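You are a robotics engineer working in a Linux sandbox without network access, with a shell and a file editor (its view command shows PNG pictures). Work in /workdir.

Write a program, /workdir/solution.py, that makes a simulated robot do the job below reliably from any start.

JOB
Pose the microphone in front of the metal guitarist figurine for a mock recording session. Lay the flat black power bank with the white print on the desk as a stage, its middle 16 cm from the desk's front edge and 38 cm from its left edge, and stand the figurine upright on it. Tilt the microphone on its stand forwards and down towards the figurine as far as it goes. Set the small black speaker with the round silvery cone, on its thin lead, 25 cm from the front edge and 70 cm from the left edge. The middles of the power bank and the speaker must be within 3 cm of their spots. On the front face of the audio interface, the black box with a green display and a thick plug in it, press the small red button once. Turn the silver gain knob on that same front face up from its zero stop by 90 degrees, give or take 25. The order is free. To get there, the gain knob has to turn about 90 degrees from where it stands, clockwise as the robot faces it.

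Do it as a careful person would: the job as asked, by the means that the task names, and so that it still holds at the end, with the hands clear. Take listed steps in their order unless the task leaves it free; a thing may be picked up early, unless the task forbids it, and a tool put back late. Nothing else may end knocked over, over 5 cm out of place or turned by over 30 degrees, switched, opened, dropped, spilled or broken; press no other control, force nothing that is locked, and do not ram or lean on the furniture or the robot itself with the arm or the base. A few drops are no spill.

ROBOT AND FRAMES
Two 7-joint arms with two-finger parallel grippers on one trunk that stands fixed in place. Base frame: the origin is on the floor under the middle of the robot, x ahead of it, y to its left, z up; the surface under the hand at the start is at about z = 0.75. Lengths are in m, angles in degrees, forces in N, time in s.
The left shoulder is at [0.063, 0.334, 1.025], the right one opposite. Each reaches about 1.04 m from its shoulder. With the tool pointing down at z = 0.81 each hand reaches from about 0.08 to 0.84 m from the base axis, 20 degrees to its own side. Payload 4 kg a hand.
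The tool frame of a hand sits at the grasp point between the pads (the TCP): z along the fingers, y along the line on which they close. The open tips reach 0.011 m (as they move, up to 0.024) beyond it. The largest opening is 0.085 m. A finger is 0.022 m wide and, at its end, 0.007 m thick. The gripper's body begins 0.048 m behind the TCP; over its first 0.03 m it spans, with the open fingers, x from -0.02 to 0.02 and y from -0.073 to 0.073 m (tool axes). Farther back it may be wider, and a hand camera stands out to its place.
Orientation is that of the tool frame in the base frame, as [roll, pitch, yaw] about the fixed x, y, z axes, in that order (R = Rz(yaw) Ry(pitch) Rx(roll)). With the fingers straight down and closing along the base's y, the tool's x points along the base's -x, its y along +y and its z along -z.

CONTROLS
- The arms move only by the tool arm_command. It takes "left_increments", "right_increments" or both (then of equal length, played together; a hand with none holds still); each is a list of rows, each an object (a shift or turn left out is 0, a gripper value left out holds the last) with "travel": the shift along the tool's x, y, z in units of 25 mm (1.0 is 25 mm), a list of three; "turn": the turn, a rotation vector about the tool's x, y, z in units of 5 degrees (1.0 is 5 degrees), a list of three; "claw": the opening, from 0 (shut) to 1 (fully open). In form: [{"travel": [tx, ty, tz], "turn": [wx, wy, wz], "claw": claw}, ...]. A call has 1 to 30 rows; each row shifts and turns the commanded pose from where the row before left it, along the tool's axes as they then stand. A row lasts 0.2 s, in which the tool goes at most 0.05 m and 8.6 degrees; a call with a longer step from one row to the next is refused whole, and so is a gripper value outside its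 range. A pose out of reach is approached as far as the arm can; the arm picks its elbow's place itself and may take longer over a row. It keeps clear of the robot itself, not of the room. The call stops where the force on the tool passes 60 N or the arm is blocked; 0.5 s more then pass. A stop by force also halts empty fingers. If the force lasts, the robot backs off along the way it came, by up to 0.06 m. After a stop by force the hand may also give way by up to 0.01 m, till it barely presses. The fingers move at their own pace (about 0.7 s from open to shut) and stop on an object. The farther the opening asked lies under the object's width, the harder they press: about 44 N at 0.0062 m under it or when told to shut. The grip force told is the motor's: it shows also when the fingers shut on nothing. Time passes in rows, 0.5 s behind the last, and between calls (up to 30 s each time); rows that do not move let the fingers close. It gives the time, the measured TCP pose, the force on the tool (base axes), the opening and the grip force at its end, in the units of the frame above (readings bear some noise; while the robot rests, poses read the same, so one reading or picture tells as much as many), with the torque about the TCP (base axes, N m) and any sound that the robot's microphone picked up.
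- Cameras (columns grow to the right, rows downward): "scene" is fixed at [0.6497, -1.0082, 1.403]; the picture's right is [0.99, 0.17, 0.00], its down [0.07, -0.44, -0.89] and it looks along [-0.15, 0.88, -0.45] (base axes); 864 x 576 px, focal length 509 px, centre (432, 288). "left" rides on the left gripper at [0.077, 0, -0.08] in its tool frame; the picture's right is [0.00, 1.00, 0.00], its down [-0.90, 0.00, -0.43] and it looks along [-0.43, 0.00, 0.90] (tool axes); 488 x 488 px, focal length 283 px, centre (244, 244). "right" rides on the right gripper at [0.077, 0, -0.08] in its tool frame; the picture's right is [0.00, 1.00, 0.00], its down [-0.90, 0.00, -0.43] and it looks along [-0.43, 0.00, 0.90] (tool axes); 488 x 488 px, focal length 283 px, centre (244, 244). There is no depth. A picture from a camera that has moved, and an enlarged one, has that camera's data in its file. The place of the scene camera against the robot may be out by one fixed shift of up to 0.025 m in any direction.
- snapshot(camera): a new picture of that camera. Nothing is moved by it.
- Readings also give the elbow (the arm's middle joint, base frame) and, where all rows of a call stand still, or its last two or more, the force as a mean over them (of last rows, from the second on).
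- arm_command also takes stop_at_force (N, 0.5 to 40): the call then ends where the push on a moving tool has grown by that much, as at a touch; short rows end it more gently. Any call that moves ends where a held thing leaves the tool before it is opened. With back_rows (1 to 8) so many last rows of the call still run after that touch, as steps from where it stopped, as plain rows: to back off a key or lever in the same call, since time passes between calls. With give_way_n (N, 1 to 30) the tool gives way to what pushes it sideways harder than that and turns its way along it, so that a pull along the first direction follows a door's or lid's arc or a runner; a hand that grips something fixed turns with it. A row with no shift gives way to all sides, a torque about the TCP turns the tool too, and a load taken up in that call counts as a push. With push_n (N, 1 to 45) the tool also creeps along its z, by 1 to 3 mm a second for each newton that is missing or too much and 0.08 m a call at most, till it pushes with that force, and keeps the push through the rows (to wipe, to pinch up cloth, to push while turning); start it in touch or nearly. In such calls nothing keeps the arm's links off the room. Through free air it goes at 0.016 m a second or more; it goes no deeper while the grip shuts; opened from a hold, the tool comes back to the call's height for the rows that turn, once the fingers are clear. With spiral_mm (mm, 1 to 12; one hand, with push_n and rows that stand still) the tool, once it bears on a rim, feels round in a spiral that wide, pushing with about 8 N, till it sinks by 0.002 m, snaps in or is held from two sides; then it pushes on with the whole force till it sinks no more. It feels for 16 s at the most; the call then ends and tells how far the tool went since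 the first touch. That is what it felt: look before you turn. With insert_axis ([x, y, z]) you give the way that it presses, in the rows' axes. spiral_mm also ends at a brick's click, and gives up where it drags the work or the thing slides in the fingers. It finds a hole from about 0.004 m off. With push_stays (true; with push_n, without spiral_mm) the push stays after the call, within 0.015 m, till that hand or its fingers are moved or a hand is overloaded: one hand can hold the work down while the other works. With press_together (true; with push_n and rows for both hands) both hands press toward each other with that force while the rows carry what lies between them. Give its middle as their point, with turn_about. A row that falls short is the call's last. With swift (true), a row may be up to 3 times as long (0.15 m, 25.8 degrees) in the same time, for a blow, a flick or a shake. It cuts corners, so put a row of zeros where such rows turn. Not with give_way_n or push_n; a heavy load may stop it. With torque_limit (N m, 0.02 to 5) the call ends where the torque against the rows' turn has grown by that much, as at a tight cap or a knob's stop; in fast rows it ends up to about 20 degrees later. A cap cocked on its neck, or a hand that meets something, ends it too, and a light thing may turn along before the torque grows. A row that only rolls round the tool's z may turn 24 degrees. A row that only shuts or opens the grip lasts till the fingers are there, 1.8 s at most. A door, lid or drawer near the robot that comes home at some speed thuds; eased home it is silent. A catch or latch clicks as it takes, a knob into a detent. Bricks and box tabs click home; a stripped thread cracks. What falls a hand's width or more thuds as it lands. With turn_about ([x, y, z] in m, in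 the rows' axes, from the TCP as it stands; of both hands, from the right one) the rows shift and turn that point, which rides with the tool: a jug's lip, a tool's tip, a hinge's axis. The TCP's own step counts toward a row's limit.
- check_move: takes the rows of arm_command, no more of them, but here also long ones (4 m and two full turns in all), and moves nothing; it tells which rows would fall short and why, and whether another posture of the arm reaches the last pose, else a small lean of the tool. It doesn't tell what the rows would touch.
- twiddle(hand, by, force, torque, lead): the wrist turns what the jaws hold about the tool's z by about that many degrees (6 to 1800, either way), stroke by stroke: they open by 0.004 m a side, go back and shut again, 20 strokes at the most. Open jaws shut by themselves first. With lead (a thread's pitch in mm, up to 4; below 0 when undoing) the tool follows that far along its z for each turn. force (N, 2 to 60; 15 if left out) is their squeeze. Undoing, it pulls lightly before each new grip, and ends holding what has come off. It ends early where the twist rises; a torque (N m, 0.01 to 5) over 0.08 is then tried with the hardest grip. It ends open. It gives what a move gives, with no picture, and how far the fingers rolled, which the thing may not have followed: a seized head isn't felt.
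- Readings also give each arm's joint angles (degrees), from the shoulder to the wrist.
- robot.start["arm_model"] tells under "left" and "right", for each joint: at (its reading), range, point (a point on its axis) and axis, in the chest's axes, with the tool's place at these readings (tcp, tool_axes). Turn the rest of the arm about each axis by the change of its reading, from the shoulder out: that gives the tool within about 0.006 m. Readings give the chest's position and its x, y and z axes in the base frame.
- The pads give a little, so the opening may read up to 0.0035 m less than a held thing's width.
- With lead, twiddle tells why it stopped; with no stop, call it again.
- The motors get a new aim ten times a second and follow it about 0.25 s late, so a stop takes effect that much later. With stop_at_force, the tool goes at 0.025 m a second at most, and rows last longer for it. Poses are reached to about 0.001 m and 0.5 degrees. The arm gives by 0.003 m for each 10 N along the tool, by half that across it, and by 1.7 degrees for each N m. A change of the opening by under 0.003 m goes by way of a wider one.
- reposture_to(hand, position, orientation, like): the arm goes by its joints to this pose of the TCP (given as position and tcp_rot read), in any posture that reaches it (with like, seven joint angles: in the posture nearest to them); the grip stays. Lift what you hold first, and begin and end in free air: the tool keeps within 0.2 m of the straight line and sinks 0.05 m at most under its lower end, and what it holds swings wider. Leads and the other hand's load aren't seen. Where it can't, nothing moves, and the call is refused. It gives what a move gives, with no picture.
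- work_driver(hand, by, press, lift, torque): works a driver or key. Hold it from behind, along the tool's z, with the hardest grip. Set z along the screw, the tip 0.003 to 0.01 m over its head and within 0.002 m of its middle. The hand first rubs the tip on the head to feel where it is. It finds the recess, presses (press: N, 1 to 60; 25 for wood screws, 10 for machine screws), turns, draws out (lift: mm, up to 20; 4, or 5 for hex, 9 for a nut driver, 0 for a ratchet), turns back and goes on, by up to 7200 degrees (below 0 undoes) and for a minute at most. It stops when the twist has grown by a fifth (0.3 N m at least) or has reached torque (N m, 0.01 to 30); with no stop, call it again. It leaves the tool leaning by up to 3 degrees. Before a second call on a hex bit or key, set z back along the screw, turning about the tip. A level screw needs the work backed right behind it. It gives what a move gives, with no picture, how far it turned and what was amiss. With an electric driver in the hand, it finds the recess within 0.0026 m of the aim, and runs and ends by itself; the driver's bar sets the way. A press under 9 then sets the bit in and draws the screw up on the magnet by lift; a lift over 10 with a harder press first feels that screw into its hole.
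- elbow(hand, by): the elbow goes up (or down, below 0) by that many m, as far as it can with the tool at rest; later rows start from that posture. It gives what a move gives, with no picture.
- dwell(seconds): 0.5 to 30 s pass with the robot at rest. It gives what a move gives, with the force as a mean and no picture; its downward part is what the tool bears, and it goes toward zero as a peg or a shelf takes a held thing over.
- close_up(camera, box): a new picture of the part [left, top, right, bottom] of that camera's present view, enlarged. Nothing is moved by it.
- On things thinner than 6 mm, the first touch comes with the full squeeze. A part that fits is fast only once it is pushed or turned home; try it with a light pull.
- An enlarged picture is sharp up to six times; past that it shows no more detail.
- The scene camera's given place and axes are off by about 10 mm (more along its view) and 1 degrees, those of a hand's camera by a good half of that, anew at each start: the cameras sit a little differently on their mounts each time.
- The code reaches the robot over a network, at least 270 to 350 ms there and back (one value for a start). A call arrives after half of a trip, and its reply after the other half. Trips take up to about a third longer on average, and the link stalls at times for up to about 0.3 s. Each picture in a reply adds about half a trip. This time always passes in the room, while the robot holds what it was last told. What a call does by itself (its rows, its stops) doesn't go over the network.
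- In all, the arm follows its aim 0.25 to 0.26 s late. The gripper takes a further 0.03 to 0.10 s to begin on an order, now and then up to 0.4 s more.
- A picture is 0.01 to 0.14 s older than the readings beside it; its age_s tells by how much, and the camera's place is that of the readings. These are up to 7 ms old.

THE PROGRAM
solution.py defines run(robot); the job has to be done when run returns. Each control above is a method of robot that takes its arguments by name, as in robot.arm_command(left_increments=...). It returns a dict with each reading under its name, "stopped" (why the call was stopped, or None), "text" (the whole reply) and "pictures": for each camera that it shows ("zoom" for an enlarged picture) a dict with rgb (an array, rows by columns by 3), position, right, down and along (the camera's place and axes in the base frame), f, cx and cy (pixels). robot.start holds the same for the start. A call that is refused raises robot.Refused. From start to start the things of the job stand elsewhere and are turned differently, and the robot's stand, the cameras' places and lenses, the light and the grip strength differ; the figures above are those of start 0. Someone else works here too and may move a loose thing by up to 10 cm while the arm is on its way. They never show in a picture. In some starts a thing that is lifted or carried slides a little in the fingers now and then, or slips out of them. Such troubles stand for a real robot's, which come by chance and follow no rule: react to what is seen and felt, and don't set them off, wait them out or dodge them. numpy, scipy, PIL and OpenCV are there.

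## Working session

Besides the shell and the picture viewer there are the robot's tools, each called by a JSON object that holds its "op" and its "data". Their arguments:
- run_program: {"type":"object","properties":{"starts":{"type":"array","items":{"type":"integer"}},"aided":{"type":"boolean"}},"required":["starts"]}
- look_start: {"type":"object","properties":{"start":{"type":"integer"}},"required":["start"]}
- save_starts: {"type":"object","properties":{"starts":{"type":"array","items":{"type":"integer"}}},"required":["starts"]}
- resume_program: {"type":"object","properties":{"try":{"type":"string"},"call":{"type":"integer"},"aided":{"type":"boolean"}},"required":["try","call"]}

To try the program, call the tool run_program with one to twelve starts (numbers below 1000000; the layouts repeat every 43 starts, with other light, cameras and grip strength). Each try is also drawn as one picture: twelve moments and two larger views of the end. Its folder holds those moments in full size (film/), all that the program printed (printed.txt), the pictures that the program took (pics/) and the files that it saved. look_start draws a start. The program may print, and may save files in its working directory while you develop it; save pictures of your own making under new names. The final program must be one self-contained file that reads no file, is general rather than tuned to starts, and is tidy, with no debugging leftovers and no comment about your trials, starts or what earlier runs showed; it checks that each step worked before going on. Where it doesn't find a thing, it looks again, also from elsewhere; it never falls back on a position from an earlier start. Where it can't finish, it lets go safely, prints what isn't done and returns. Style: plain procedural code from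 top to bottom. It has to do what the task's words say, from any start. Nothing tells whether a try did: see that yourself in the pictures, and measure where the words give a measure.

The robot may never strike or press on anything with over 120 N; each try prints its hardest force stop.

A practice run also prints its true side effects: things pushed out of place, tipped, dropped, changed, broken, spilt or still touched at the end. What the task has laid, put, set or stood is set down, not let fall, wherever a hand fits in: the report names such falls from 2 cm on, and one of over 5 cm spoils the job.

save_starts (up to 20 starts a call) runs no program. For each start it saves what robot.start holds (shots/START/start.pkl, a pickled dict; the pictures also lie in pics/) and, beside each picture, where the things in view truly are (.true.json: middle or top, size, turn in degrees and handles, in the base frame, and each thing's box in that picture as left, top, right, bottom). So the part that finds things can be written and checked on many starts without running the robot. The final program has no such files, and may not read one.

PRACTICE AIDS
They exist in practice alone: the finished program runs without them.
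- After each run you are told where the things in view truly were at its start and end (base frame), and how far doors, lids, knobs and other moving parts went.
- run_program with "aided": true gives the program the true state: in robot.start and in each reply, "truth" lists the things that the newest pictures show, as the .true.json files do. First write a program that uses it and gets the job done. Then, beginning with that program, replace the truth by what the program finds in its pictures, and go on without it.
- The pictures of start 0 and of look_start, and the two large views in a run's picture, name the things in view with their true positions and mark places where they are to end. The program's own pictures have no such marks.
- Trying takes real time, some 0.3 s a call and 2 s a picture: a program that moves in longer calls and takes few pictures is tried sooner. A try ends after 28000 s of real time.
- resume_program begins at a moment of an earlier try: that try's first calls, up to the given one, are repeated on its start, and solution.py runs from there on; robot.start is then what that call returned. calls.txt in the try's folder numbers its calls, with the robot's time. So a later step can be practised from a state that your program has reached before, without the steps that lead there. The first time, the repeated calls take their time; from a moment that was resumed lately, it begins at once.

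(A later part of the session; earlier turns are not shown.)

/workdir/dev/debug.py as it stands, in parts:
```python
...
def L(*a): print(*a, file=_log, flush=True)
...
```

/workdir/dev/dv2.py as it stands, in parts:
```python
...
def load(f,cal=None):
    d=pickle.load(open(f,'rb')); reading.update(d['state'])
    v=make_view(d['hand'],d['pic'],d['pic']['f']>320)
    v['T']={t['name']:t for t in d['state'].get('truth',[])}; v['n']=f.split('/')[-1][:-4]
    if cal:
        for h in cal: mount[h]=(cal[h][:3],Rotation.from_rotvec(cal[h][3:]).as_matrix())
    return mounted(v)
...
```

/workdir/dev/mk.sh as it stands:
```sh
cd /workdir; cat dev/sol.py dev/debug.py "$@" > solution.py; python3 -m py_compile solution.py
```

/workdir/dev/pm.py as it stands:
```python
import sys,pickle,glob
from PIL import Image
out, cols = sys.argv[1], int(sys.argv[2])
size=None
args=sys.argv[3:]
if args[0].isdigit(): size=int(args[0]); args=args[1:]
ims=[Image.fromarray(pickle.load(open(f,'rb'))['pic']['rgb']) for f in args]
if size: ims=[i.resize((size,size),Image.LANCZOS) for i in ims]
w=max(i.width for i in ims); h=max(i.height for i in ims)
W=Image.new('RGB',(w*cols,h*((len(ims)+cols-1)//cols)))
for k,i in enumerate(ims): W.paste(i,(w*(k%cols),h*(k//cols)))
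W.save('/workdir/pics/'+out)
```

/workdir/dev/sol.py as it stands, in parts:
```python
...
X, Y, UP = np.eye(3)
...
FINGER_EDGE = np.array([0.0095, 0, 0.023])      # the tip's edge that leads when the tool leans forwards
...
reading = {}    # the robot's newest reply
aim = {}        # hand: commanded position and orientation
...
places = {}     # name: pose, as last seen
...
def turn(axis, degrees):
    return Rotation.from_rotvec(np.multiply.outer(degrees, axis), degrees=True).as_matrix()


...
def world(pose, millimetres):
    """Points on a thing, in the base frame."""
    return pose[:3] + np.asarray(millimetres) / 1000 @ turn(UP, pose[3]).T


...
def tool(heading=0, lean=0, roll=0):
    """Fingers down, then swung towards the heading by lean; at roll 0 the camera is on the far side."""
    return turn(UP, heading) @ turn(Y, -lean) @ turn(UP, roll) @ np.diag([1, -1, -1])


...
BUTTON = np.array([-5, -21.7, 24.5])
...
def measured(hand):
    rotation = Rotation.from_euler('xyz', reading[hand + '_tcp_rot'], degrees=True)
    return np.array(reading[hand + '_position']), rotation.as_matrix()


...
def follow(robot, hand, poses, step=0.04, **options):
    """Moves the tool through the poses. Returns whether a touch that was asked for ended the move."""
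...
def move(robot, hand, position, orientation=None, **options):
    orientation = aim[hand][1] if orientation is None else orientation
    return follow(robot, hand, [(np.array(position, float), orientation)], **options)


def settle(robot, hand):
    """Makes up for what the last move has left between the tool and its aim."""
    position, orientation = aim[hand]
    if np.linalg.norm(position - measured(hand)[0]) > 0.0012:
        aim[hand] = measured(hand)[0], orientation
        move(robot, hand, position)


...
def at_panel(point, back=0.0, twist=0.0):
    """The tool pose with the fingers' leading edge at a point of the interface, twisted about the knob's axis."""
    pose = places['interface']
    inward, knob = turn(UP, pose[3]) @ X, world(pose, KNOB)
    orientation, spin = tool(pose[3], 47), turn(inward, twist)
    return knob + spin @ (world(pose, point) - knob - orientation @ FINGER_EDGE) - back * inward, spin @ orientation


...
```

```bash
cd /workdir; grep -hE "click|GLOW|POINTER|HEAD_TILT|FIND (interface|micro)|DESK|leant" runs/009_start{1,5}/log.txt | sed -E 's/[pgs]\[[-0-9.,]*\][-0-9]*\/[0-9]* ?//g' | cut -c1-230; grep DESK runs/009_start11/log.txt
```

```text
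    DESK_CORNER [0.2585, 0.564, 0.75, 0.096]
   FIND interface 1 ([0.8982, -0.1026, 0.75, 9.1359], [0.64, 0.58, 0.42]) 0.4s
   FIND interface 1 ([0.8968, -0.1015, 0.75, 8.995], [0.77, 0.81, 0.52]) 0.3s
   FIND interface 1 ([0.8962, -0.1018, 0.75, 9.1873], [0.68, 0.49, 0.37]) 0.1s
    POINTER_ANGLE 228
   FIND interface 1 ([0.8955, -0.1007, 0.75, 8.5589], [0.7, 0.61, 0.45]) 0.1s
    POINTER_ANGLE 316
   FIND interface 1 ([0.897, -0.1007, 0.75, 8.8269], [0.65, 0.61, 0.5]) 0.3s
   FIND interface 1 ([0.8968, -0.1002, 0.75, 8.648], [0.77, 0.78, 0.54]) 0.2s
   FIND interface 1 ([0.8958, -0.1001, 0.75, 8.596], [0.69, 0.56, 0.42]) 0.1s
    BUTTON_GLOW 27.24970054626465
153 260 press_button r [0.8616, -0.1272, 0.7833] F [0.0, -0.2, -0.4] w 0.0 q [39, 72, 49, 72, -106, 25, 65] e [0.38, -0.08, 1.15]   ['heard: click, click', 'stops so far: 1']
   FIND interface 1 ([0.897, -0.101, 0.75, 8.6493], [0.75, 0.56, 0.46]) 0.1s
    BUTTON_GLOW 28.74449920654297
   FIND microphone 1 None 0.4s
   FIND microphone 2 ([0.8159, 0.1965, 0.75, 16.2957], [0.62, 0.56]) 0.9s
   FIND microphone 3 ([0.8198, 0.1988, 0.75, 15.8973], [0.56, 0.46]) 0.2s
    HEAD_TILT 20
    HEAD_TILT 65
    DESK_CORNER [0.2606, 0.562, 0.75, 0.0305]
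   FIND interface 1 ([0.8984, -0.1018, 0.75, 9.4322], [0.66, 0.58, 0.37]) 0.4s
   FIND interface 1 ([0.8977, -0.1017, 0.75, 9.0505], [0.75, 0.7, 0.5]) 0.3s
   FIND interface 1 ([0.8968, -0.1022, 0.75, 9.0592], [0.67, 0.61, 0.44]) 0.1s
    POINTER_ANGLE 224
   FIND interface 1 ([0.8971, -0.1018, 0.75, 8.832], [0.73, 0.47, 0.48]) 0.1s
    POINTER_ANGLE 322
   FIND interface 1 ([0.8984, -0.1027, 0.75, 9.3356], [0.61, 0.59, 0.43]) 0.3s
   FIND interface 1 ([0.8973, -0.1026, 0.75, 9.0702], [0.76, 0.76, 0.49]) 0.2s
   FIND interface 1 ([0.897, -0.1021, 0.75, 8.903], [0.75, 0.49, 0.53]) 0.1s
    BUTTON_GLOW 30.571800231933594
126 233 press_button r [0.8635, -0.1292, 0.7828] F [0.0, -0.3, 0.0] w 0.0 q [4, 66, -24, 70, 103, 19, -91] e [0.45, -0.31, 1.2]   ['heard: click, click']
   FIND interface 1 ([0.8979, -0.1024, 0.75, 9.1214], [0.71, 0.56, 0.49]) 0.1s
    BUTTON_GLOW 30.5
   FIND microphone 1 None 0.4s
   FIND microphone 2 ([0.8165, 0.1955, 0.75, 14.1762], [0.61, 0.53]) 0.8s
   FIND microphone 3 ([0.8207, 0.1983, 0.75, 14.7635], [0.57, 0.43]) 0.2s
    HEAD_TILT 20
    HEAD_TILT 64
    DESK_CORNER [0.2101, 0.564, 0.75, -0.0181]
```

```bash
cd /workdir; grep -n "press_button" runs/009_start5/log.txt | cut -c1-150; python3 - <<'EOF'
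import pickle,glob
f=sorted(glob.glob('runs/009_start5/*button_glow*'))[0]; d=pickle.load(open(f,'rb'))
print(f,d['places'],d['mount'])
for t in d['state']['truth']: print(t)
f=sorted(glob.glob('runs/009_start11/*button_glow*'))[-1]; d=pickle.load(open(f,'rb'))
for t in d['state']['truth']: print(t)
EOF
python3 dev/pm.py a.png 3 runs/009_start5/*button_glow*.pkl $(ls runs/009_start11/*button_glow*.pkl | tail -1)  $(ls runs/009_start5/*look_at_panel-enlarge*.pkl | tail -3)
```

```text
138:113 215 press_button/approach_panel r [0.6426, -0.1582, 1.0491] F [0.5, -0.3, -0.2] w 0.0853 q [-10, 29, -50, 88, 52, 52, -58] e [0.26, -0.37, 1.4
139:114 PIC 114_press_button-approach_panel.pkl
141:115 219 press_button/approach_panel r [0.7649, -0.1227, 0.8763] F [-0.1, -0.2, 0.6] w 0.0853 q [0, 51, -33, 94, 121, 30, -112] e [0.39, -0.34, 1.2
146:119 224 press_button/approach_panel r [0.8284, -0.1138, 0.7934] F [-0.4, 0.0, 0.8] w 0.0237 q [4, 64, -28, 78, 112, 24, -101] e [0.44, -0.31, 1.22
152:123 227 press_button/claw r [0.8284, -0.1139, 0.7934] F [-0.2, -0.7, -0.2] w 0.0 q [4, 64, -28, 78, 112, 24, -101] e [0.44, -0.31, 1.22]   
153:124 229 press_button r [0.8656, -0.1301, 0.7825] F [0.8, -0.1, 0.1] w 0.0 q [4, 67, -26, 69, 102, 20, -89] e [0.45, -0.31, 1.19]   
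154:125 230 press_button/settle r [0.8681, -0.1281, 0.7828] F [0.3, -0.1, 0.2] w 0.0 q [4, 67, -26, 68, 101, 20, -88] e [0.45, -0.31, 1.19]   
155:126 233 press_button r [0.8635, -0.1292, 0.7828] F [0.0, -0.3, 0.0] w 0.0 q [4, 66, -24, 70, 103, 19, -91] e [0.45, -0.31, 1.2]   ['heard: click, 
156:127 234 press_button r [0.8299, -0.113, 0.7935] F [0.3, -0.2, -0.3] w 0.0 q [5, 63, -26, 77, 112, 23, -101] e [0.43, -0.3, 1.22]   
157:128 PIC 128_press_button-look_at_panel.pkl
162:131 238 press_button/leave_panel r [0.8011, -0.1182, 0.8201] F [-0.3, 0.2, -0.1] w 0.0 q [3, 58, -28, 84, 114, 25, -105] e [0.42, -0.32, 1.25]   
163:132 240 press_button/leave_panel r [0.6845, -0.1355, 1.0289] F [0.9, -0.8, -0.3] w 0.0 q [-4, 28, -38, 98, 74, 28, -73] e [0.26, -0.35, 1.4]   
runs/009_start5/122_button_glow-enlarge.pkl {'desk': array([0.26064215, 0.56199995, 0.75      , 0.03052369]), 'power bank': array([ 4.18914191e-01,  1.83485527e-01,  7.50000000e-01, -6.29641148e+02]), 'figurine': array([ 0.74191696, -0.29183185,  0.75      ,  6.41185495]), 'speaker': array([  0.65795756,  -0.20583757,   0.75      , -98.63352944]), 'interface': array([ 0.89699854, -0.10207884,  0.75      ,  8.90296208])} {'left': (array([ 8.37241464e-06, -3.86796785e-02, -1.01259073e-01]), array([[ 0.99998331,  0.0055525 ,  0.00159676],
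       [-0.00555037,  0.99998371, -0.00133042],
       [-0.00160412,  0.00132154,  0.99999784]])), 'right': (array([-0.00385276, -0.0323027 , -0.10846236]), array([[ 0.99996625, -0.00460147, -0.00680618],
       [ 0.00462331,  0.9999842 ,  0.0031967 ],
       [ 0.00679137, -0.00322806,  0.99997173]]))}
{'name': 'power bank', 'centre': [0.419, 0.184, 0.76], 'size': [0.066, 0.1, 0.02], 'yaw': 180.0, 'tilt': 0, 'foot_top_z': [0.75, 0.77]}
{'name': 'desk front strip', 'top': [0.405, -0.3, 0.75], 'size': [1.2, 0.25], 'yaw': -90.0}
{'name': 'guitarist figurine', 'centre': [0.404, -0.139, 0.839], 'size': [0.104, 0.069, 0.177], 'yaw': 4.0, 'tilt': 0, 'foot_top_z': [0.75, 0.927]}
{'name': 'microphone', 'centre': [0.806, 0.195, 1.135], 'handles': [[0.808, 0.196, 1.134]], 'moves': 'turns', 'axis': [0.3, -0.95, 0.0], 'pivot': [0.82, 0.199, 1.058], 'now': -20.0, 'shut_open': [-25.0, 25.0]}
{'name': 'phantom power button', 'centre': [0.898, -0.124, 0.774], 'handles': [[0.896, -0.124, 0.774]], 'moves': 'slides', 'axis': [0.99, 0.16, 0.0], 'now': -0.0, 'shut_open': [0.0, 0.003]}
{'name': 'gain knob', 'centre': [0.891, -0.103, 0.774], 'handles': [[0.889, -0.103, 0.774]], 'moves': 'turns', 'axis': [0.99, 0.16, 0.0], 'pivot': [0.897, -0.102, 0.774], 'now': 91.1, 'shut_open': [0.0, 270.0]}
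{'name': 'small speaker', 'centre': [0.657, -0.205, 0.758], 'size': [0.044, 0.031, 0.016], 'yaw': -99.0, 'tilt': 0, 'foot_top_z': [0.75, 0.766]}
{'name': 'barrel plug', 'centre': [0.797, -0.128, 0.754], 'size': [0.034, 0.009, 0.009], 'yaw': -80.0, 'tilt': 1, 'foot_top_z': [0.75, 0.759]}
{'name': 'microphone plug', 'centre': [0.868, -0.062, 0.774], 'size': [0.019, 0.021, 0.071], 'yaw': -81.0, 'tilt': 90, 'foot_top_z': [0.763, 0.784]}
{'name': 'cable strap roll', 'centre': [0.809, -0.044, 0.768], 'size': [0.035, 0.02, 0.035], 'yaw': -39.0, 'tilt': 15, 'foot_top_z': [0.746, 0.789]}
{'name': 'coiled thin wire', 'centre': [0.881, -0.173, 0.752], 'corners': [[0.914, -0.18, 0.753], [0.912, -0.161, 0.751], [0.845, -0.162, 0.752], [0.855, -0.19, 0.752]], 'top_z': 0.756}
{'name': 'adapter cord', 'centre': [0.825, -0.197, 0.76], 'corners': [[0.845, -0.236, 0.789], [0.8, -0.145, 0.754], [0.8, -0.145, 0.754], [0.845, -0.236, 0.789]], 'top_z': 0.789}
{'name': 'tangled thin wire', 'centre': [0.883, -0.187, 0.754], 'corners': [[0.912, -0.203, 0.752], [0.914, -0.161, 0.754], [0.835, -0.183, 0.753], [0.857, -0.208, 0.753]], 'top_z': 0.757}
{'name': 'thin wire', 'centre': [0.865, -0.198, 0.752], 'corners': [[0.944, -0.191, 0.751], [0.952, -0.167, 0.751], [0.777, -0.166, 0.751], [0.787, -0.191, 0.751]], 'top_z': 0.757}
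{'name': 'jack plug', 'centre': [0.74, -0.047, 0.755], 'size': [0.036, 0.009, 0.009], 'yaw': -25.0, 'tilt': 0, 'foot_top_z': [0.75, 0.759]}
{'name': 'tangled thin wire', 'centre': [0.922, -0.185, 0.755], 'corners': [[0.961, -0.188, 0.751], [0.934, -0.159, 0.751], [0.89, -0.18, 0.76], [0.897, -0.196, 0.757]], 'top_z': 0.76}
{'name': 'power bank', 'centre': [0.375, 0.184, 0.76], 'size': [0.066, 0.1, 0.02], 'yaw': -180.0, 'tilt': 0, 'foot_top_z': [0.75, 0.77]}
{'name': 'desk front strip', 'top': [0.355, -0.3, 0.75], 'size': [1.2, 0.25], 'yaw': -90.0}
{'name': 'guitarist figurine', 'centre': [0.38, 0.194, 0.859], 'size': [0.104, 0.069, 0.177], 'yaw': 66.0, 'tilt': 0, 'foot_top_z': [0.77, 0.947]}
{'name': 'microphone', 'centre': [0.756, 0.195, 1.135], 'handles': [[0.758, 0.196, 1.134]], 'moves': 'turns', 'axis': [0.3, -0.95, 0.0], 'pivot': [0.77, 0.199, 1.058], 'now': -20.0, 'shut_open': [-25.0, 25.0]}
{'name': 'phantom power button', 'centre': [0.848, -0.125, 0.774], 'handles': [[0.846, -0.125, 0.774]], 'moves': 'slides', 'axis': [0.99, 0.16, 0.0], 'now': -0.0, 'shut_open': [0.0, 0.003]}
{'name': 'gain knob', 'centre': [0.84, -0.104, 0.774], 'handles': [[0.839, -0.104, 0.774]], 'moves': 'turns', 'axis': [0.99, 0.16, 0.0], 'pivot': [0.847, -0.103, 0.774], 'now': 92.3, 'shut_open': [0.0, 270.0]}
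{'name': 'small speaker', 'centre': [0.461, -0.134, 0.758], 'size': [0.044, 0.031, 0.016], 'yaw': -173.0, 'tilt': 0, 'foot_top_z': [0.75, 0.766]}
{'name': 'barrel plug', 'centre': [0.747, -0.128, 0.754], 'size': [0.034, 0.009, 0.009], 'yaw': -80.0, 'tilt': 1, 'foot_top_z': [0.75, 0.759]}
{'name': 'microphone plug', 'centre': [0.817, -0.063, 0.774], 'size': [0.019, 0.021, 0.071], 'yaw': -81.0, 'tilt': 90, 'foot_top_z': [0.763, 0.784]}
{'name': 'cable strap roll', 'centre': [0.759, -0.044, 0.768], 'size': [0.035, 0.02, 0.035], 'yaw': -39.0, 'tilt': 15, 'foot_top_z': [0.746, 0.789]}
{'name': 'coiled thin wire', 'centre': [0.831, -0.173, 0.752], 'corners': [[0.864, -0.181, 0.753], [0.862, -0.161, 0.751], [0.795, -0.162, 0.752], [0.805, -0.19, 0.752]], 'top_z': 0.756}
{'name': 'adapter cord', 'centre': [0.775, -0.197, 0.76], 'corners': [[0.795, -0.236, 0.789], [0.75, -0.145, 0.754], [0.75, -0.145, 0.754], [0.795, -0.236, 0.789]], 'top_z': 0.789}
{'name': 'tangled thin wire', 'centre': [0.833, -0.186, 0.754], 'corners': [[0.862, -0.203, 0.752], [0.863, -0.162, 0.754], [0.785, -0.183, 0.753], [0.814, -0.211, 0.753]], 'top_z': 0.757}
{'name': 'thin wire', 'centre': [0.815, -0.198, 0.752], 'corners': [[0.894, -0.191, 0.751], [0.902, -0.167, 0.751], [0.727, -0.166, 0.751], [0.737, -0.191, 0.751]], 'top_z': 0.757}
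{'name': 'jack plug', 'centre': [0.69, -0.047, 0.755], 'size': [0.036, 0.009, 0.009], 'yaw': -25.0, 'tilt': 0, 'foot_top_z': [0.75, 0.759]}
{'name': 'tangled thin wire', 'centre': [0.872, -0.185, 0.755], 'corners': [[0.911, -0.188, 0.751], [0.884, -0.159, 0.751], [0.84, -0.18, 0.76], [0.847, -0.196, 0.757]], 'top_z': 0.76}
```

View /workdir/pics/a.png

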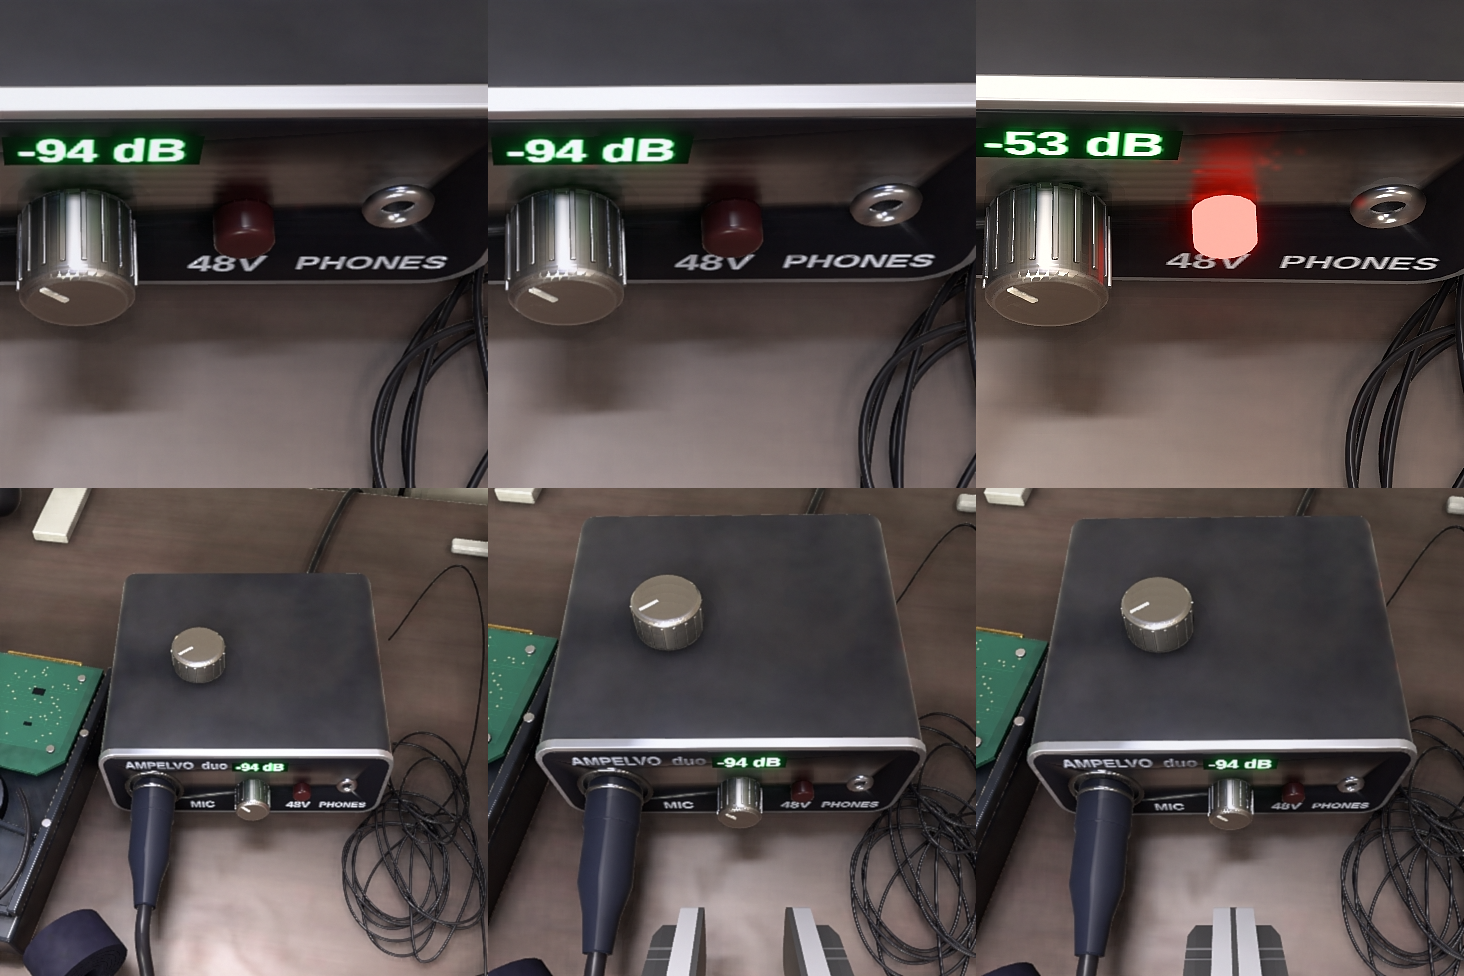

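```bash
cd /workdir; cat > dev/xb1.py <<'EOF'

def run(robot):
    reading.update(robot.start); aim['right'] = measured('right')
    places['interface'] = np.array([0.8970, -0.1021, 0.75, 8.9])
    a = turn(UP, 8.9)
    def T(n): return [t for t in reading['truth'] if t['name'].startswith(n)][0]
    def edge():
        p, R = measured('right'); return (((p + R @ FINGER_EDGE) - world(places['interface'], BUTTON)) @ a * 1000).round(1)
    def show(tag): L(tag, edge(), 'F', (np.array(reading['right_contact_force']) @ a).round(1), 'ph', T('phantom')['now'], T('gain')['pivot'], 'clicks', reading['text'].count('click'), 'stop' if reading['stopped'] else '')
    for rep in range(2):
        move(robot, 'right', *at_panel(BUTTON, 0.005)); settle(robot, 'right')
        for d in list(np.arange(-2, 4.1, 0.4)) + list(np.arange(3.6, -2.1, -0.4)):
            move(robot, 'right', *at_panel(BUTTON, -d / 1000)); show('%.1f' % d)
        L('')
EOF
sh dev/mk.sh dev/xb1.py
```

```text
(no output)
```

{"op": "resume_program", "data": {"try": "009_start5", "call": 124, "aided": true}}

```text
start 5: the program crashed; ended at 232 s after 2 calls; force stops 0; side effects: none; picture: runs/010_start5/film.png
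truly, at the start (base frame, m): power bank middle [0.398, -0.034, 0.76], turned -90.0 degrees; desk front strip top [0.405, -0.3, 0.75], turned -90.0 degrees; guitarist figurine middle [0.404, -0.139, 0.839], turned 4.0 degrees; microphone middle [0.806, 0.195, 1.135], turned to -20.0 degrees (shut -25.0, open 25.0); gain knob middle [0.891, -0.103, 0.774], turned to 0.0 degrees (shut 0.0, open 270.0); small speaker middle [0.657, -0.205, 0.758], turned -99.0 degrees
truly, at the end (base frame, m): power bank middle [0.419, 0.184, 0.76], turned 180.0 degrees; desk front strip top [0.405, -0.3, 0.75], turned -90.0 degrees; guitarist figurine middle [0.404, -0.139, 0.839], turned 4.0 degrees; microphone middle [0.806, 0.195, 1.135], turned to -20.0 degrees (shut -25.0, open 25.0); phantom power button middle [0.898, -0.124, 0.774], slid to -0.0 (shut 0.0, open 0.003); gain knob middle [0.891, -0.103, 0.774], turned to 91.1 degrees (shut 0.0, open 270.0); small speaker middle [0.657, -0.205, 0.758], turned -99.0 degrees; coiled thin wire middle [0.881, -0.173, 0.752]; tangled thin wire middle [0.883, -0.187, 0.754]; microphone plug middle [0.868, -0.062, 0.774], turned -81.0 degrees; thin wire middle [0.865, -0.198, 0.752]; barrel plug middle [0.797, -0.128, 0.754], turned -80.0 degrees; tangled thin wire middle [0.922, -0.185, 0.755]; adapter cord middle [0.825, -0.197, 0.76]; audio interface middle [0.953, -0.09, 0.773], turned -81.0 degrees; volume knob middle [0.944, -0.07, 0.802], turned to 0.0 degrees (shut 0.0, open 270.0)
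truly, parts that move: microphone turns from -25 (shut) to 25 (open) degrees: -20 at the start, -20 to -20 on the way, -20 at the end; gain knob turns from 0 (shut) to 270 (open) degrees: 0 at the start, 0 to 91.1 on the way, 91.1 at the end; head thumb screw turns from 0 (shut) to 180 (open) degrees: 0 at the start, 0 to 0 on the way, 0 at the end; microphone pole slides from 0 (shut) to 60 (open) mm: -0 at the start, -0 to -0 on the way, -0 at the end; mute button slides from 0 (shut) to 3 (open) mm: -0 at the start, -0 to -0 on the way, -0 at the end; space key slides from 0 (shut) to 4 (open) mm: -0 at the start, -0 to -0 on the way, -0 at the end; left alt key slides from 0 (shut) to 4 (open) mm: -0 at the start, -0 to -0 on the way, -0 at the end; system key slides from 0 (shut) to 4 (open) mm: -0 at the start, -0 to -0 on the way, -0 at the end
Traceback (most recent call last):
  File "solution.py", line 885, in run
    move(robot, 'right', *at_panel(BUTTON, -d / 1000)); show('%.1f' % d)
                                                        ~~~~^^^^^^^^^^^^
  File "solution.py", line 881, in show
    def show(tag): L(tag, edge(), 'F', (np.array(reading['right_contact_force']) @ a).round(1), 'ph', T('phantom')['now'], T('gain')['pivot'], 'clicks', reading['text'].count('click'), 'stop' if reading['stopped'] else '')
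                                                                                                      ~^^^^^^^^^^^
  File "solution.py", line 878, in T
    def T(n): return [t for t in reading['truth'] if t['name'].startswith(n)][0]
                     ~~~~~~~~~~~~~~~~~~~~~~~~~~~~~~~~~~~~~~~~~~~~~~~~~~~~~~~~^^^
IndexError: list index out of range
```

```bash
cd /workdir; sed -i "s/^    for rep in range(2):/    move(robot, 'right', *at_panel(KNOB + 10 * UP, 0.04), step=0.01); robot.snapshot(camera='right')\n    for rep in range(2):/" dev/xb1.py; sh dev/mk.sh dev/xb1.py
```

```text
(no output)
```

{"op": "resume_program", "data": {"try": "009_start5", "call": 124, "aided": true}}

```text
start 5: the program ran to its end; ended at 302 s after 66 calls; force stops 0; side effects: none; picture: runs/011_start5/film.png
truly, at the start (base frame, m): power bank middle [0.398, -0.034, 0.76], turned -90.0 degrees; desk front strip top [0.405, -0.3, 0.75], turned -90.0 degrees; guitarist figurine middle [0.404, -0.139, 0.839], turned 4.0 degrees; microphone middle [0.806, 0.195, 1.135], turned to -20.0 degrees (shut -25.0, open 25.0); gain knob middle [0.891, -0.103, 0.774], turned to 0.0 degrees (shut 0.0, open 270.0); small speaker middle [0.657, -0.205, 0.758], turned -99.0 degrees
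truly, at the end (base frame, m): power bank middle [0.419, 0.184, 0.76], turned 180.0 degrees; desk front strip top [0.405, -0.3, 0.75], turned -90.0 degrees; guitarist figurine middle [0.404, -0.139, 0.839], turned 4.0 degrees; microphone middle [0.806, 0.195, 1.135], turned to -20.0 degrees (shut -25.0, open 25.0); phantom power button middle [0.9, -0.124, 0.774], slid to -0.0 (shut 0.0, open 0.003); gain knob middle [0.892, -0.103, 0.774], turned to 91.1 degrees (shut 0.0, open 270.0); small speaker middle [0.657, -0.205, 0.758], turned -99.0 degrees; coiled thin wire middle [0.881, -0.173, 0.752]; tangled thin wire middle [0.883, -0.187, 0.754]; microphone plug middle [0.869, -0.062, 0.774], turned -80.0 degrees; thin wire middle [0.865, -0.198, 0.752]; barrel plug middle [0.797, -0.128, 0.754], turned -80.0 degrees; tangled thin wire middle [0.922, -0.185, 0.755]; adapter cord middle [0.825, -0.197, 0.76]; audio interface middle [0.954, -0.089, 0.773], turned -80.0 degrees; volume knob middle [0.945, -0.07, 0.802], turned to 0.0 degrees (shut 0.0, open 270.0)
truly, parts that move: microphone turns from -25 (shut) to 25 (open) degrees: -20 at the start, -20 to -20 on the way, -20 at the end; gain knob turns from 0 (shut) to 270 (open) degrees: 0 at the start, 0 to 91.1 on the way, 91.1 at the end; phantom power button slides from 0 (shut) to 3 (open) mm: -0 at the start, -0 to 3 on the way, -0 at the end; volume knob turns from 0 (shut) to 270 (open) degrees: 0 at the start, 0 to 0 on the way, 0 at the end
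```

```bash
cd /workdir; cat runs/011_start5/log.txt
```

```text
-2.0 [-2.6 -0.3 -0.3] F [-0.3 -0.6  0.2] ph -0.0 [0.897, -0.102, 0.774] clicks 0 
-1.6 [-2.5 -0.5 -0.2] F [ 0.  -0.6  1.3] ph -0.0 [0.897, -0.102, 0.774] clicks 0 
-1.2 [-0.9 -0.4 -0.1] F [-0.6 -0.2  1.1] ph 0.0001 [0.897, -0.102, 0.774] clicks 0 
-0.8 [-0.5 -0.3 -0.1] F [-1.6 -0.7 -0.7] ph 0.0006 [0.897, -0.102, 0.774] clicks 0 
-0.4 [-0.2  0.2  0.7] F [-1.7 -0.6  0.1] ph 0.0009 [0.897, -0.102, 0.774] clicks 0 
-0.0 [-0.2  0.2  0.8] F [-3.  -0.2  0.4] ph 0.001 [0.897, -0.102, 0.774] clicks 0 
0.4 [0.7 0.3 1. ] F [-2.3 -1.8  0. ] ph 0.0014 [0.897, -0.102, 0.774] clicks 0 
0.8 [0.6 0.3 1. ] F [-1.5 -1.2  0.9] ph 0.0013 [0.897, -0.102, 0.774] clicks 0 
1.2 [0.9 0.4 1.1] F [-2.6 -1.1  0.5] ph 0.0017 [0.897, -0.102, 0.774] clicks 0 
1.6 [1.3 0.  1. ] F [-2.1 -0.6  0.2] ph 0.002 [0.897, -0.102, 0.774] clicks 1 
2.0 [ 1.5 -0.   1. ] F [-3.1 -0.6  0.2] ph 0.0023 [0.897, -0.102, 0.774] clicks 0 
2.4 [2.4 0.  1. ] F [-3.9 -0.4  0.8] ph 0.003 [0.898, -0.102, 0.774] clicks 0 
2.8 [2.4 0.  1. ] F [-3.9 -1.3  0. ] ph 0.0029 [0.898, -0.102, 0.774] clicks 0 
3.2 [2.5 0.  0.9] F [-3.8 -0.8  1.1] ph 0.003 [0.898, -0.102, 0.774] clicks 0 
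3.6 [2.5 0.  0.9] F [-2.8 -0.4  0.9] ph 0.003 [0.898, -0.102, 0.774] clicks 0 
4.0 [3.5 0.  0.9] F [-6.1 -0.1  2.7] ph 0.003 [0.898, -0.102, 0.774] clicks 0 
3.6 [3.5 0.1 0.9] F [-6.  -0.8  1.5] ph 0.003 [0.898, -0.102, 0.774] clicks 0 
3.2 [3.4 0.1 0.9] F [-3.1 -0.9  1.7] ph 0.003 [0.898, -0.102, 0.774] clicks 0 
2.8 [ 2.7 -0.   0.9] F [-3.3  0.5  1.7] ph 0.0024 [0.898, -0.102, 0.774] clicks 0 
2.4 [ 2.7 -0.   0.9] F [-2.6 -0.3  1.4] ph 0.0024 [0.898, -0.102, 0.774] clicks 0 
2.0 [ 2.7 -0.   0.9] F [-3. -1.  1.] ph 0.0024 [0.898, -0.102, 0.774] clicks 0 
1.6 [2.  0.1 0.7] F [-2.6 -1.1 -0.8] ph 0.0017 [0.898, -0.102, 0.774] clicks 0 
1.2 [2.  0.1 0.7] F [-3.  -1.2 -0.1] ph 0.0017 [0.898, -0.102, 0.774] clicks 0 
0.8 [ 1.5 -0.1  0.9] F [-2.4 -0.9 -0.7] ph 0.0012 [0.898, -0.102, 0.774] clicks 0 
0.4 [ 1.2 -0.1  0.9] F [-1.8  0.8  0.2] ph 0.0008 [0.898, -0.102, 0.774] clicks 0 
0.0 [ 1.  -0.   0.8] F [-0.7  0.4  1.1] ph 0.0007 [0.898, -0.102, 0.774] clicks 0 
-0.4 [ 0.3 -0.1  0. ] F [-0.2  0.6 -1.2] ph 0.0001 [0.898, -0.102, 0.774] clicks 0 
-0.8 [-0.6 -0.5  0.3] F [-0.4  0.6  0.4] ph -0.0 [0.898, -0.102, 0.774] clicks 0 
-1.2 [-0.7 -0.4  0.1] F [ 0.1  0.2 -0.1] ph -0.0 [0.898, -0.102, 0.774] clicks 0 
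-1.6 [-0.7 -0.4  0.1] F [-0.4  0.4  0.1] ph -0.0 [0.898, -0.102, 0.774] clicks 0 
-2.0 [-1.6 -0.7 -0.1] F [ 0.3 -0.5  0.6] ph -0.0 [0.898, -0.102, 0.774] clicks 0 

-2.0 [-1.8  0.6 -1. ] F [ 0.1  0.5 -0.2] ph -0.0 [0.898, -0.102, 0.774] clicks 0 
-1.6 [-1.8  0.3  0.6] F [-0.1  0.1 -0.1] ph -0.0 [0.898, -0.102, 0.774] clicks 0 
-1.2 [-0.6 -0.5  0.7] F [0.7 0.1 0.1] ph -0.0 [0.898, -0.102, 0.774] clicks 0 
-0.8 [-0.8 -0.4  0.4] F [ 0.3  0.4 -0.3] ph -0.0 [0.898, -0.102, 0.774] clicks 0 
-0.4 [-0.8 -0.4  0.5] F [ 0.2  0.7 -0.2] ph -0.0 [0.898, -0.102, 0.774] clicks 0 
-0.0 [ 0.4 -0.1  0.6] F [-0.9  0.2 -0.6] ph -0.0 [0.898, -0.102, 0.774] clicks 0 
0.4 [ 0.4 -0.1  0.6] F [ 0.  -0.6 -0.4] ph -0.0 [0.898, -0.102, 0.774] clicks 0 
0.8 [0.9 0.1 1.1] F [-1.2 -0.6  1.1] ph 0.0004 [0.898, -0.102, 0.774] clicks 0 
1.2 [1.5 0.3 1.7] F [-2.3 -0.7  0.3] ph 0.0011 [0.898, -0.102, 0.774] clicks 0 
1.6 [1.9 0.2 1.6] F [-2.4 -1.   0.8] ph 0.0016 [0.898, -0.102, 0.774] clicks 0 
2.0 [2.3 0.5 1.4] F [-2.4 -0.8  0.6] ph 0.0019 [0.898, -0.102, 0.774] clicks 1 
2.4 [2.1 0.7 1.1] F [-2.4 -1.   1.6] ph 0.0019 [0.898, -0.102, 0.774] clicks 0 
2.8 [2.2 0.9 0.8] F [-2.9 -0.7  0.8] ph 0.002 [0.898, -0.102, 0.774] clicks 0 
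3.2 [2.4 0.8 0.8] F [-2.   0.2  1. ] ph 0.0022 [0.898, -0.102, 0.774] clicks 0 
3.6 [3.5 0.9 0.8] F [-3.9 -0.7  1.9] ph 0.003 [0.898, -0.102, 0.774] clicks 0 
4.0 [3.4 0.8 0.8] F [-3.7  0.3  1.4] ph 0.0029 [0.899, -0.102, 0.774] clicks 0 
3.6 [3.4 0.8 0.8] F [-2.6 -0.3  0.9] ph 0.0029 [0.899, -0.102, 0.774] clicks 0 
3.2 [3.4 0.8 0.8] F [-3.5 -0.7  1.5] ph 0.0029 [0.899, -0.102, 0.774] clicks 0 
2.8 [2.6 0.7 0.7] F [-3.1  0.1  0.6] ph 0.0021 [0.899, -0.102, 0.774] clicks 0 
2.4 [2.6 0.8 0.7] F [-2.7  0.7  0.8] ph 0.0021 [0.899, -0.102, 0.774] clicks 0 
2.0 [2.6 0.8 0.7] F [-3.4 -0.3  1.2] ph 0.0021 [0.899, -0.102, 0.774] clicks 0 
1.6 [2.3 1.  0.7] F [-2.6  1.2  1.6] ph 0.0016 [0.899, -0.102, 0.774] clicks 0 
1.2 [1.5 0.4 0.8] F [-2.6  0.5  0.4] ph 0.0012 [0.899, -0.102, 0.774] clicks 0 
0.8 [ 1.3 -0.2  1.6] F [-2.3 -0.6 -0.4] ph 0.0009 [0.899, -0.102, 0.774] clicks 0 
0.4 [1.3 0.4 2.3] F [-1.  -0.2  1.7] ph 0.0005 [0.899, -0.102, 0.774] clicks 0 
0.0 [1.3 0.4 2.2] F [-0.8  0.3  1.7] ph 0.0005 [0.899, -0.102, 0.774] clicks 0 
-0.4 [ 0.5 -0.5 -0.1] F [-1.   0.6 -0.5] ph 0.0 [0.899, -0.102, 0.774] clicks 0 
-0.8 [ 0.6 -0.4  0.3] F [-0.4 -0.4  0.6] ph 0.0001 [0.899, -0.102, 0.774] clicks 0 
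-1.2 [-0.4  0.4  1.1] F [ 0.  -0.6 -0.5] ph -0.0 [0.899, -0.102, 0.774] clicks 0 
-1.6 [-0.5  0.2  0.6] F [ 0.2 -0.6 -0.7] ph -0.0 [0.899, -0.102, 0.774] clicks 0 
-2.0 [-1.6 -0.1  0.4] F [ 0.3 -1.1 -1. ] ph -0.0 [0.899, -0.102, 0.774] clicks 0 
```

```bash
cd /workdir; cat > dev/xb2.py <<'EOF'

def run(robot):
    reading.update(robot.start); aim['right'] = measured('right')
    a = turn(UP, 9.1)
    move(robot, 'right', aim['right'][0] - 0.035 * a[:, 0] + 0.01 * UP, step=0.01); reading.update(robot.snapshot(camera='right'))
    def T(n): return [t for t in reading['truth'] if t['name'].startswith(n)][0]
    def edge():
        p, R = measured('right'); return (((p + R @ FINGER_EDGE) - world(places['interface'], BUTTON)) @ a * 1000).round(1)
    def reset():
        ax = T('gain')['axis']; places['interface'] = np.r_[T('gain')['pivot'][:2], 0.75, np.degrees(np.arctan2(ax[1], ax[0]))]
        move(robot, 'right', *at_panel(BUTTON, 0.004)); settle(robot, 'right')
    def clicks(): return reading['text'].count('click')
    def ph(): return round(T('phantom')['now'] * 1000, 1)
    reset(); out = []
    for d in [-1, 0, .5, 1, 1.5, 2, 1.5, 1, .5, 1, 1.5, 2, 1.5, 1, .5, 0, .5, 1, 1.5, 2, 1, 0, -.5, 0, .5, 1, 1.5, 2, 1, 0, -1, 0, 1, 1.5, 2, 1, 0, -1, -1.5, 0, 1, 2, -5]:
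        move(robot, 'right', *at_panel(BUTTON, -d / 1000)); out.append(f"{ph()}{'*' * clicks()}")
    L('hysteresis', *out)
    for stepmm in (0.5, 0.9):
        for rep in range(10):
            reset(); out = []
            for d in np.arange(-3 + 0.05 * rep, 5, stepmm):
                move(robot, 'right', *at_panel(BUTTON, -d / 1000)); out.append(f"{abs(ph())}{'*' * clicks()}")
                if clicks(): break
            e = edge()
            move(robot, 'right', *at_panel(BUTTON, 0.015), step=0.01)
            L('steps', stepmm, *out, '| out', clicks(), e, T('gain')['pivot'])
    for rep in range(8):
        reset()
        move(robot, 'right', *at_panel(BUTTON, -0.0022)); out = f"{abs(ph())}{'*' * clicks()}"; e = edge()
        move(robot, 'right', *at_panel(BUTTON, 0.015), step=0.01)
        L('onerow', out, '| out', clicks(), e, T('gain')['pivot'])
    for rep in range(8):
        reset()
        move(robot, 'right', *at_panel(BUTTON, -0.0022), step=0.001); out = f"{abs(ph())}{'*' * clicks()}"; e = edge()
        move(robot, 'right', *at_panel(BUTTON, 0.015), step=0.01)
        L('slowrows', out, '| out', clicks(), e, T('gain')['pivot'])
EOF
sh dev/mk.sh dev/xb2.py
```

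```text
(no output)
```

{"op": "resume_program", "data": {"try": "009_start5", "call": 124, "aided": true}}

```text
start 5: the program ran to its end; ended at 588 s after 301 calls; force stops 0; side effects: none; picture: runs/012_start5/film.png
truly, at the start (base frame, m): power bank middle [0.398, -0.034, 0.76], turned -90.0 degrees; desk front strip top [0.405, -0.3, 0.75], turned -90.0 degrees; guitarist figurine middle [0.404, -0.139, 0.839], turned 4.0 degrees; microphone middle [0.806, 0.195, 1.135], turned to -20.0 degrees (shut -25.0, open 25.0); gain knob middle [0.891, -0.103, 0.774], turned to 0.0 degrees (shut 0.0, open 270.0); small speaker middle [0.657, -0.205, 0.758], turned -99.0 degrees
truly, at the end (base frame, m): power bank middle [0.419, 0.184, 0.76], turned 180.0 degrees; desk front strip top [0.405, -0.3, 0.75], turned -90.0 degrees; guitarist figurine middle [0.404, -0.139, 0.839], turned 4.0 degrees; microphone middle [0.806, 0.195, 1.135], turned to -20.0 degrees (shut -25.0, open 25.0); phantom power button middle [0.9, -0.125, 0.774], slid to -0.0 (shut 0.0, open 0.003); gain knob middle [0.892, -0.104, 0.774], turned to 91.1 degrees (shut 0.0, open 270.0); small speaker middle [0.657, -0.205, 0.758], turned -99.0 degrees; coiled thin wire middle [0.881, -0.173, 0.752]; tangled thin wire middle [0.883, -0.187, 0.754]; barrel plug middle [0.797, -0.128, 0.754], turned -80.0 degrees; microphone plug middle [0.869, -0.064, 0.774], turned -80.0 degrees; thin wire middle [0.865, -0.198, 0.752]; adapter cord middle [0.825, -0.197, 0.76]; tangled thin wire middle [0.922, -0.185, 0.755]; audio interface middle [0.954, -0.09, 0.773], turned -80.0 degrees; cable strap roll middle [0.809, -0.044, 0.768], turned -39.0 degrees
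truly, parts that move: microphone turns from -25 (shut) to 25 (open) degrees: -20 at the start, -20 to -20 on the way, -20 at the end; gain knob turns from 0 (shut) to 270 (open) degrees: 0 at the start, 0 to 91.1 on the way, 91.1 at the end; phantom power button slides from 0 (shut) to 3 (open) mm: -0 at the start, -0 to 3 on the way, -0 at the end; volume knob turns from 0 (shut) to 270 (open) degrees: 0 at the start, 0 to 0 on the way, 0 at the end
```

```bash
cd /workdir; cat runs/012_start5/log.txt
```

```text
hysteresis -0.0 0.8 1.2 1.8* 1.9 2.1 2.1 1.5 1.5 1.5 2.3 2.8 2.7 1.5 1.4 0.8 1.3 1.3 2.1* 2.1 1.6 1.1 0.7 0.7 1.4 1.5 1.5 2.0* 1.4 0.2 -0.0 0.5 1.0 1.2 1.7 1.1 0.5 -0.0 -0.0 0.4 1.1 2.5* -0.0
steps 0.5 0.0 0.0 0.0 0.5 0.5 1.0 1.8* | out 0 [ 0.3 -0.4  0.1] [0.898, -0.102, 0.774]
steps 0.5 0.0 0.0 0.6 0.9 1.3 1.3 1.7 1.6 1.9* | out 0 [ 0.2 -0.8  0. ] [0.898, -0.102, 0.774]
steps 0.5 0.0 0.0 0.4 0.4 0.9 1.1 1.9* | out 0 [ 0.6 -0.2 -0. ] [0.898, -0.102, 0.774]
steps 0.5 0.0 0.0 0.0 0.0 0.5 1.0 1.6 1.5 2.2* | out 0 [ 0.7 -0.4 -1.1] [0.898, -0.102, 0.774]
steps 0.5 0.0 0.0 0.0 0.5 0.6 1.1 1.7 1.9* | out 0 [ 0.6 -0.9  0.4] [0.898, -0.102, 0.774]
steps 0.5 0.0 0.0 0.6 0.7 1.1 1.3 1.2 1.8 2.0* | out 0 [ 0.7 -0.7  0.2] [0.898, -0.102, 0.774]
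steps 0.5 0.0 0.3 0.7 0.6 1.2 1.7 1.6 1.6 1.6 2.1** | out 0 [ 1.4 -0.7  0.4] [0.898, -0.102, 0.774]
steps 0.5 0.0 0.0 0.0 0.0 0.5 1.0 1.7 2.1* | out 0 [ 1.   1.7 -0.1] [0.898, -0.102, 0.774]
steps 0.5 0.0 0.0 0.0 0.0 0.0 0.4 0.8 1.1 1.5 2.0* | out 0 [ 1.  -0.3 -0.4] [0.898, -0.102, 0.774]
steps 0.5 0.0 0.0 0.0 0.0 0.5 0.7 0.7 1.4 1.5 2.1* | out 0 [ 1.2 -0.5 -1. ] [0.898, -0.102, 0.774]
steps 0.9 0.0 0.0 0.0 0.0 0.5 1.2 2.3* | out 0 [ 1.4 -0.  -0.8] [0.898, -0.102, 0.774]
steps 0.9 0.0 0.0 0.0 0.5 1.1 1.7 2.3* | out 0 [1.3 0.4 0.3] [0.898, -0.102, 0.774]
steps 0.9 0.0 0.0 0.1 1.0 1.3 1.9* | out 0 [ 0.9 -0.1  1. ] [0.898, -0.102, 0.774]
steps 0.9 0.0 0.0 0.0 0.0 1.4 1.8 3.0* | out 0 [2.1 0.7 0.6] [0.898, -0.102, 0.774]
steps 0.9 0.0 0.0 0.4 0.4 1.6 2.7* | out 0 [2.1 0.7 0.4] [0.898, -0.102, 0.774]
steps 0.9 0.0 0.0 0.3 1.0 2.6* | out 0 [ 1.8  0.7 -0. ] [0.898, -0.102, 0.774]
steps 0.9 0.0 0.0 0.3 1.2 1.5 2.5* | out 0 [ 1.5  0.4 -1. ] [0.898, -0.102, 0.774]
steps 0.9 0.0 0.0 0.5 1.7 1.8* | out 0 [ 1.1 -0.4  0.2] [0.898, -0.102, 0.774]
steps 0.9 0.0 0.0 1.0 1.4 2.0* | out 0 [ 1.2  0.3 -0.1] [0.898, -0.102, 0.774]
steps 0.9 0.0 0.0 0.4 0.9 2.4* | out 0 [ 1.4 -0.3 -0.1] [0.899, -0.102, 0.774]
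onerow 2.9* | out 0 [1.2 0.9 0.9] [0.899, -0.102, 0.774]
onerow 3.0* | out 0 [1.6 0.9 0.3] [0.899, -0.102, 0.774]
onerow 2.9* | out 0 [1.4 1.1 0.3] [0.899, -0.102, 0.774]
onerow 2.3* | out 0 [ 0.7  0.8 -0.1] [0.899, -0.102, 0.774]
onerow 2.6* | out 0 [ 1.1 -0.3 -1.9] [0.899, -0.102, 0.774]
onerow 2.4* | out 0 [0.9 1.6 0.4] [0.899, -0.102, 0.774]
onerow 2.0* | out 0 [ 0.5  1.2 -0.1] [0.899, -0.102, 0.774]
onerow 2.1* | out 0 [ 0.7  2.3 -0.6] [0.899, -0.102, 0.774]
slowrows 2.1* | out 0 [ 0.6  0.1 -0.4] [0.899, -0.102, 0.774]
slowrows 2.9* | out 0 [ 1.6  0.5 -0.7] [0.899, -0.102, 0.774]
slowrows 1.8* | out 0 [ 0.3 -0.9 -0.5] [0.899, -0.102, 0.774]
slowrows 1.6 | out 0 [-0.  -1.8  0.1] [0.899, -0.102, 0.774]
slowrows 2.3* | out 0 [0.9 1.5 0.4] [0.899, -0.102, 0.774]
slowrows 2.5* | out 0 [ 1.  -1.6 -1.1] [0.899, -0.102, 0.774]
slowrows 2.5* | out 0 [ 1.1  1.8 -0.5] [0.899, -0.103, 0.774]
slowrows 2.4* | out 0 [ 1.3 -0.3  1.1] [0.899, -0.103, 0.774]
```

```bash
cd /workdir; cat > dev/xb3.py <<'EOF'

def run(robot):
    reading.update(robot.start); aim['right'] = measured('right')
    a = turn(UP, 9.1)
    move(robot, 'right', aim['right'][0] - 0.035 * a[:, 0] + 0.01 * UP, step=0.01); reading.update(robot.snapshot(camera='right'))
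    def T(n): return [t for t in reading['truth'] if t['name'].startswith(n)][0]
    def edge():
        p, R = measured('right'); return (((p + R @ FINGER_EDGE) - world(places['interface'], BUTTON)) @ a * 1000).round(1)
    def P(d, y=0, z=0, yaw=0, lean=47):
        pose = places['interface']; R = tool(pose[3] + yaw, lean)
        return world(pose, BUTTON + (d, y, z)) - R @ FINGER_EDGE, R
    def reset(**g):
        ax = T('gain')['axis']; places['interface'] = np.r_[T('gain')['pivot'][:2], 0.75, np.degrees(np.arctan2(ax[1], ax[0]))]
        move(robot, 'right', *P(-6, **g)); settle(robot, 'right')
    def clicks(): return reading['text'].count('click')
    def ph(): return abs(round(T('phantom')['now'] * 1000, 1))
    def s(): return f"{ph()}{'*' * clicks()}"
    for g in (dict(), dict(y=-3.5), dict(z=-2), dict(z=2), dict(y=-6, yaw=-6)):
        for rep in range(2):
            reset(**g); out = []
            for d in np.arange(-2, 5, 0.8):
                move(robot, 'right', *P(d, **g)); out.append(s())
                if ph() > 2.1: break
            out.append('still'); follow(robot, 'right', [P(d, **g)] * 30); out.append(s()); out.append('wiggle')
            for k in range(3):
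                follow(robot, 'right', [P(d, **dict(g, y=g.get('y', 0) + 0.8 * np.sin(t), z=g.get('z', 0) + 0.8 * np.sin(2 * t))) for t in np.linspace(0, 4 * np.pi, 30)]); out.append(s())
            e = edge()
            move(robot, 'right', *P(-15, **g), step=0.01)
            L(g, *out, '| out', clicks(), e, T('gain')['pivot'])
    for depth in (2.0, 3.5):
        out = []
        for rep in range(8):
            reset()
            follow(robot, 'right', [P(depth), P(depth), P(-10)], step=0.005); out.append(clicks())
        L('poke', depth, *out, T('gain')['pivot'])
EOF
sh dev/mk.sh dev/xb3.py
```

```text
(no output)
```

{"op": "resume_program", "data": {"try": "009_start5", "call": 124, "aided": true}}

```text
start 5: the program ran to its end; ended at 694 s after 183 calls; force stops 0; side effects: none; picture: runs/013_start5/film.png
truly, at the start (base frame, m): power bank middle [0.398, -0.034, 0.76], turned -90.0 degrees; desk front strip top [0.405, -0.3, 0.75], turned -90.0 degrees; guitarist figurine middle [0.404, -0.139, 0.839], turned 4.0 degrees; microphone middle [0.806, 0.195, 1.135], turned to -20.0 degrees (shut -25.0, open 25.0); gain knob middle [0.891, -0.103, 0.774], turned to 0.0 degrees (shut 0.0, open 270.0); small speaker middle [0.657, -0.205, 0.758], turned -99.0 degrees
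truly, at the end (base frame, m): power bank middle [0.419, 0.184, 0.76], turned 180.0 degrees; desk front strip top [0.405, -0.3, 0.75], turned -90.0 degrees; guitarist figurine middle [0.404, -0.139, 0.839], turned 4.0 degrees; microphone middle [0.806, 0.195, 1.135], turned to -20.0 degrees (shut -25.0, open 25.0); phantom power button middle [0.916, -0.125, 0.774], slid to -0.0 (shut 0.0, open 0.003); gain knob middle [0.91, -0.103, 0.774], turned to 76.6 degrees (shut 0.0, open 270.0); small speaker middle [0.657, -0.205, 0.758], turned -99.0 degrees; coiled thin wire middle [0.881, -0.173, 0.752]; tangled thin wire middle [0.883, -0.187, 0.754]; microphone plug middle [0.893, -0.06, 0.774], turned -87.0 degrees; thin wire middle [0.865, -0.198, 0.752]; tangled thin wire middle [0.923, -0.186, 0.755]; barrel plug middle [0.797, -0.128, 0.754], turned -80.0 degrees; adapter cord middle [0.825, -0.197, 0.76]; cable strap roll middle [0.82, -0.048, 0.768], turned -65.0 degrees; audio interface middle [0.974, -0.097, 0.773], turned -88.0 degrees
truly, parts that move: microphone turns from -25 (shut) to 25 (open) degrees: -20 at the start, -20 to -20 on the way, -20 at the end; gain knob turns from 0 (shut) to 270 (open) degrees: 0 at the start, 0 to 91.1 on the way, 76.6 at the end; phantom power button slides from 0 (shut) to 3 (open) mm: -0 at the start, -0 to 3 on the way, -0 at the end; volume knob turns from 0 (shut) to 270 (open) degrees: 0 at the start, 0 to 0 on the way, 0 at the end
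```

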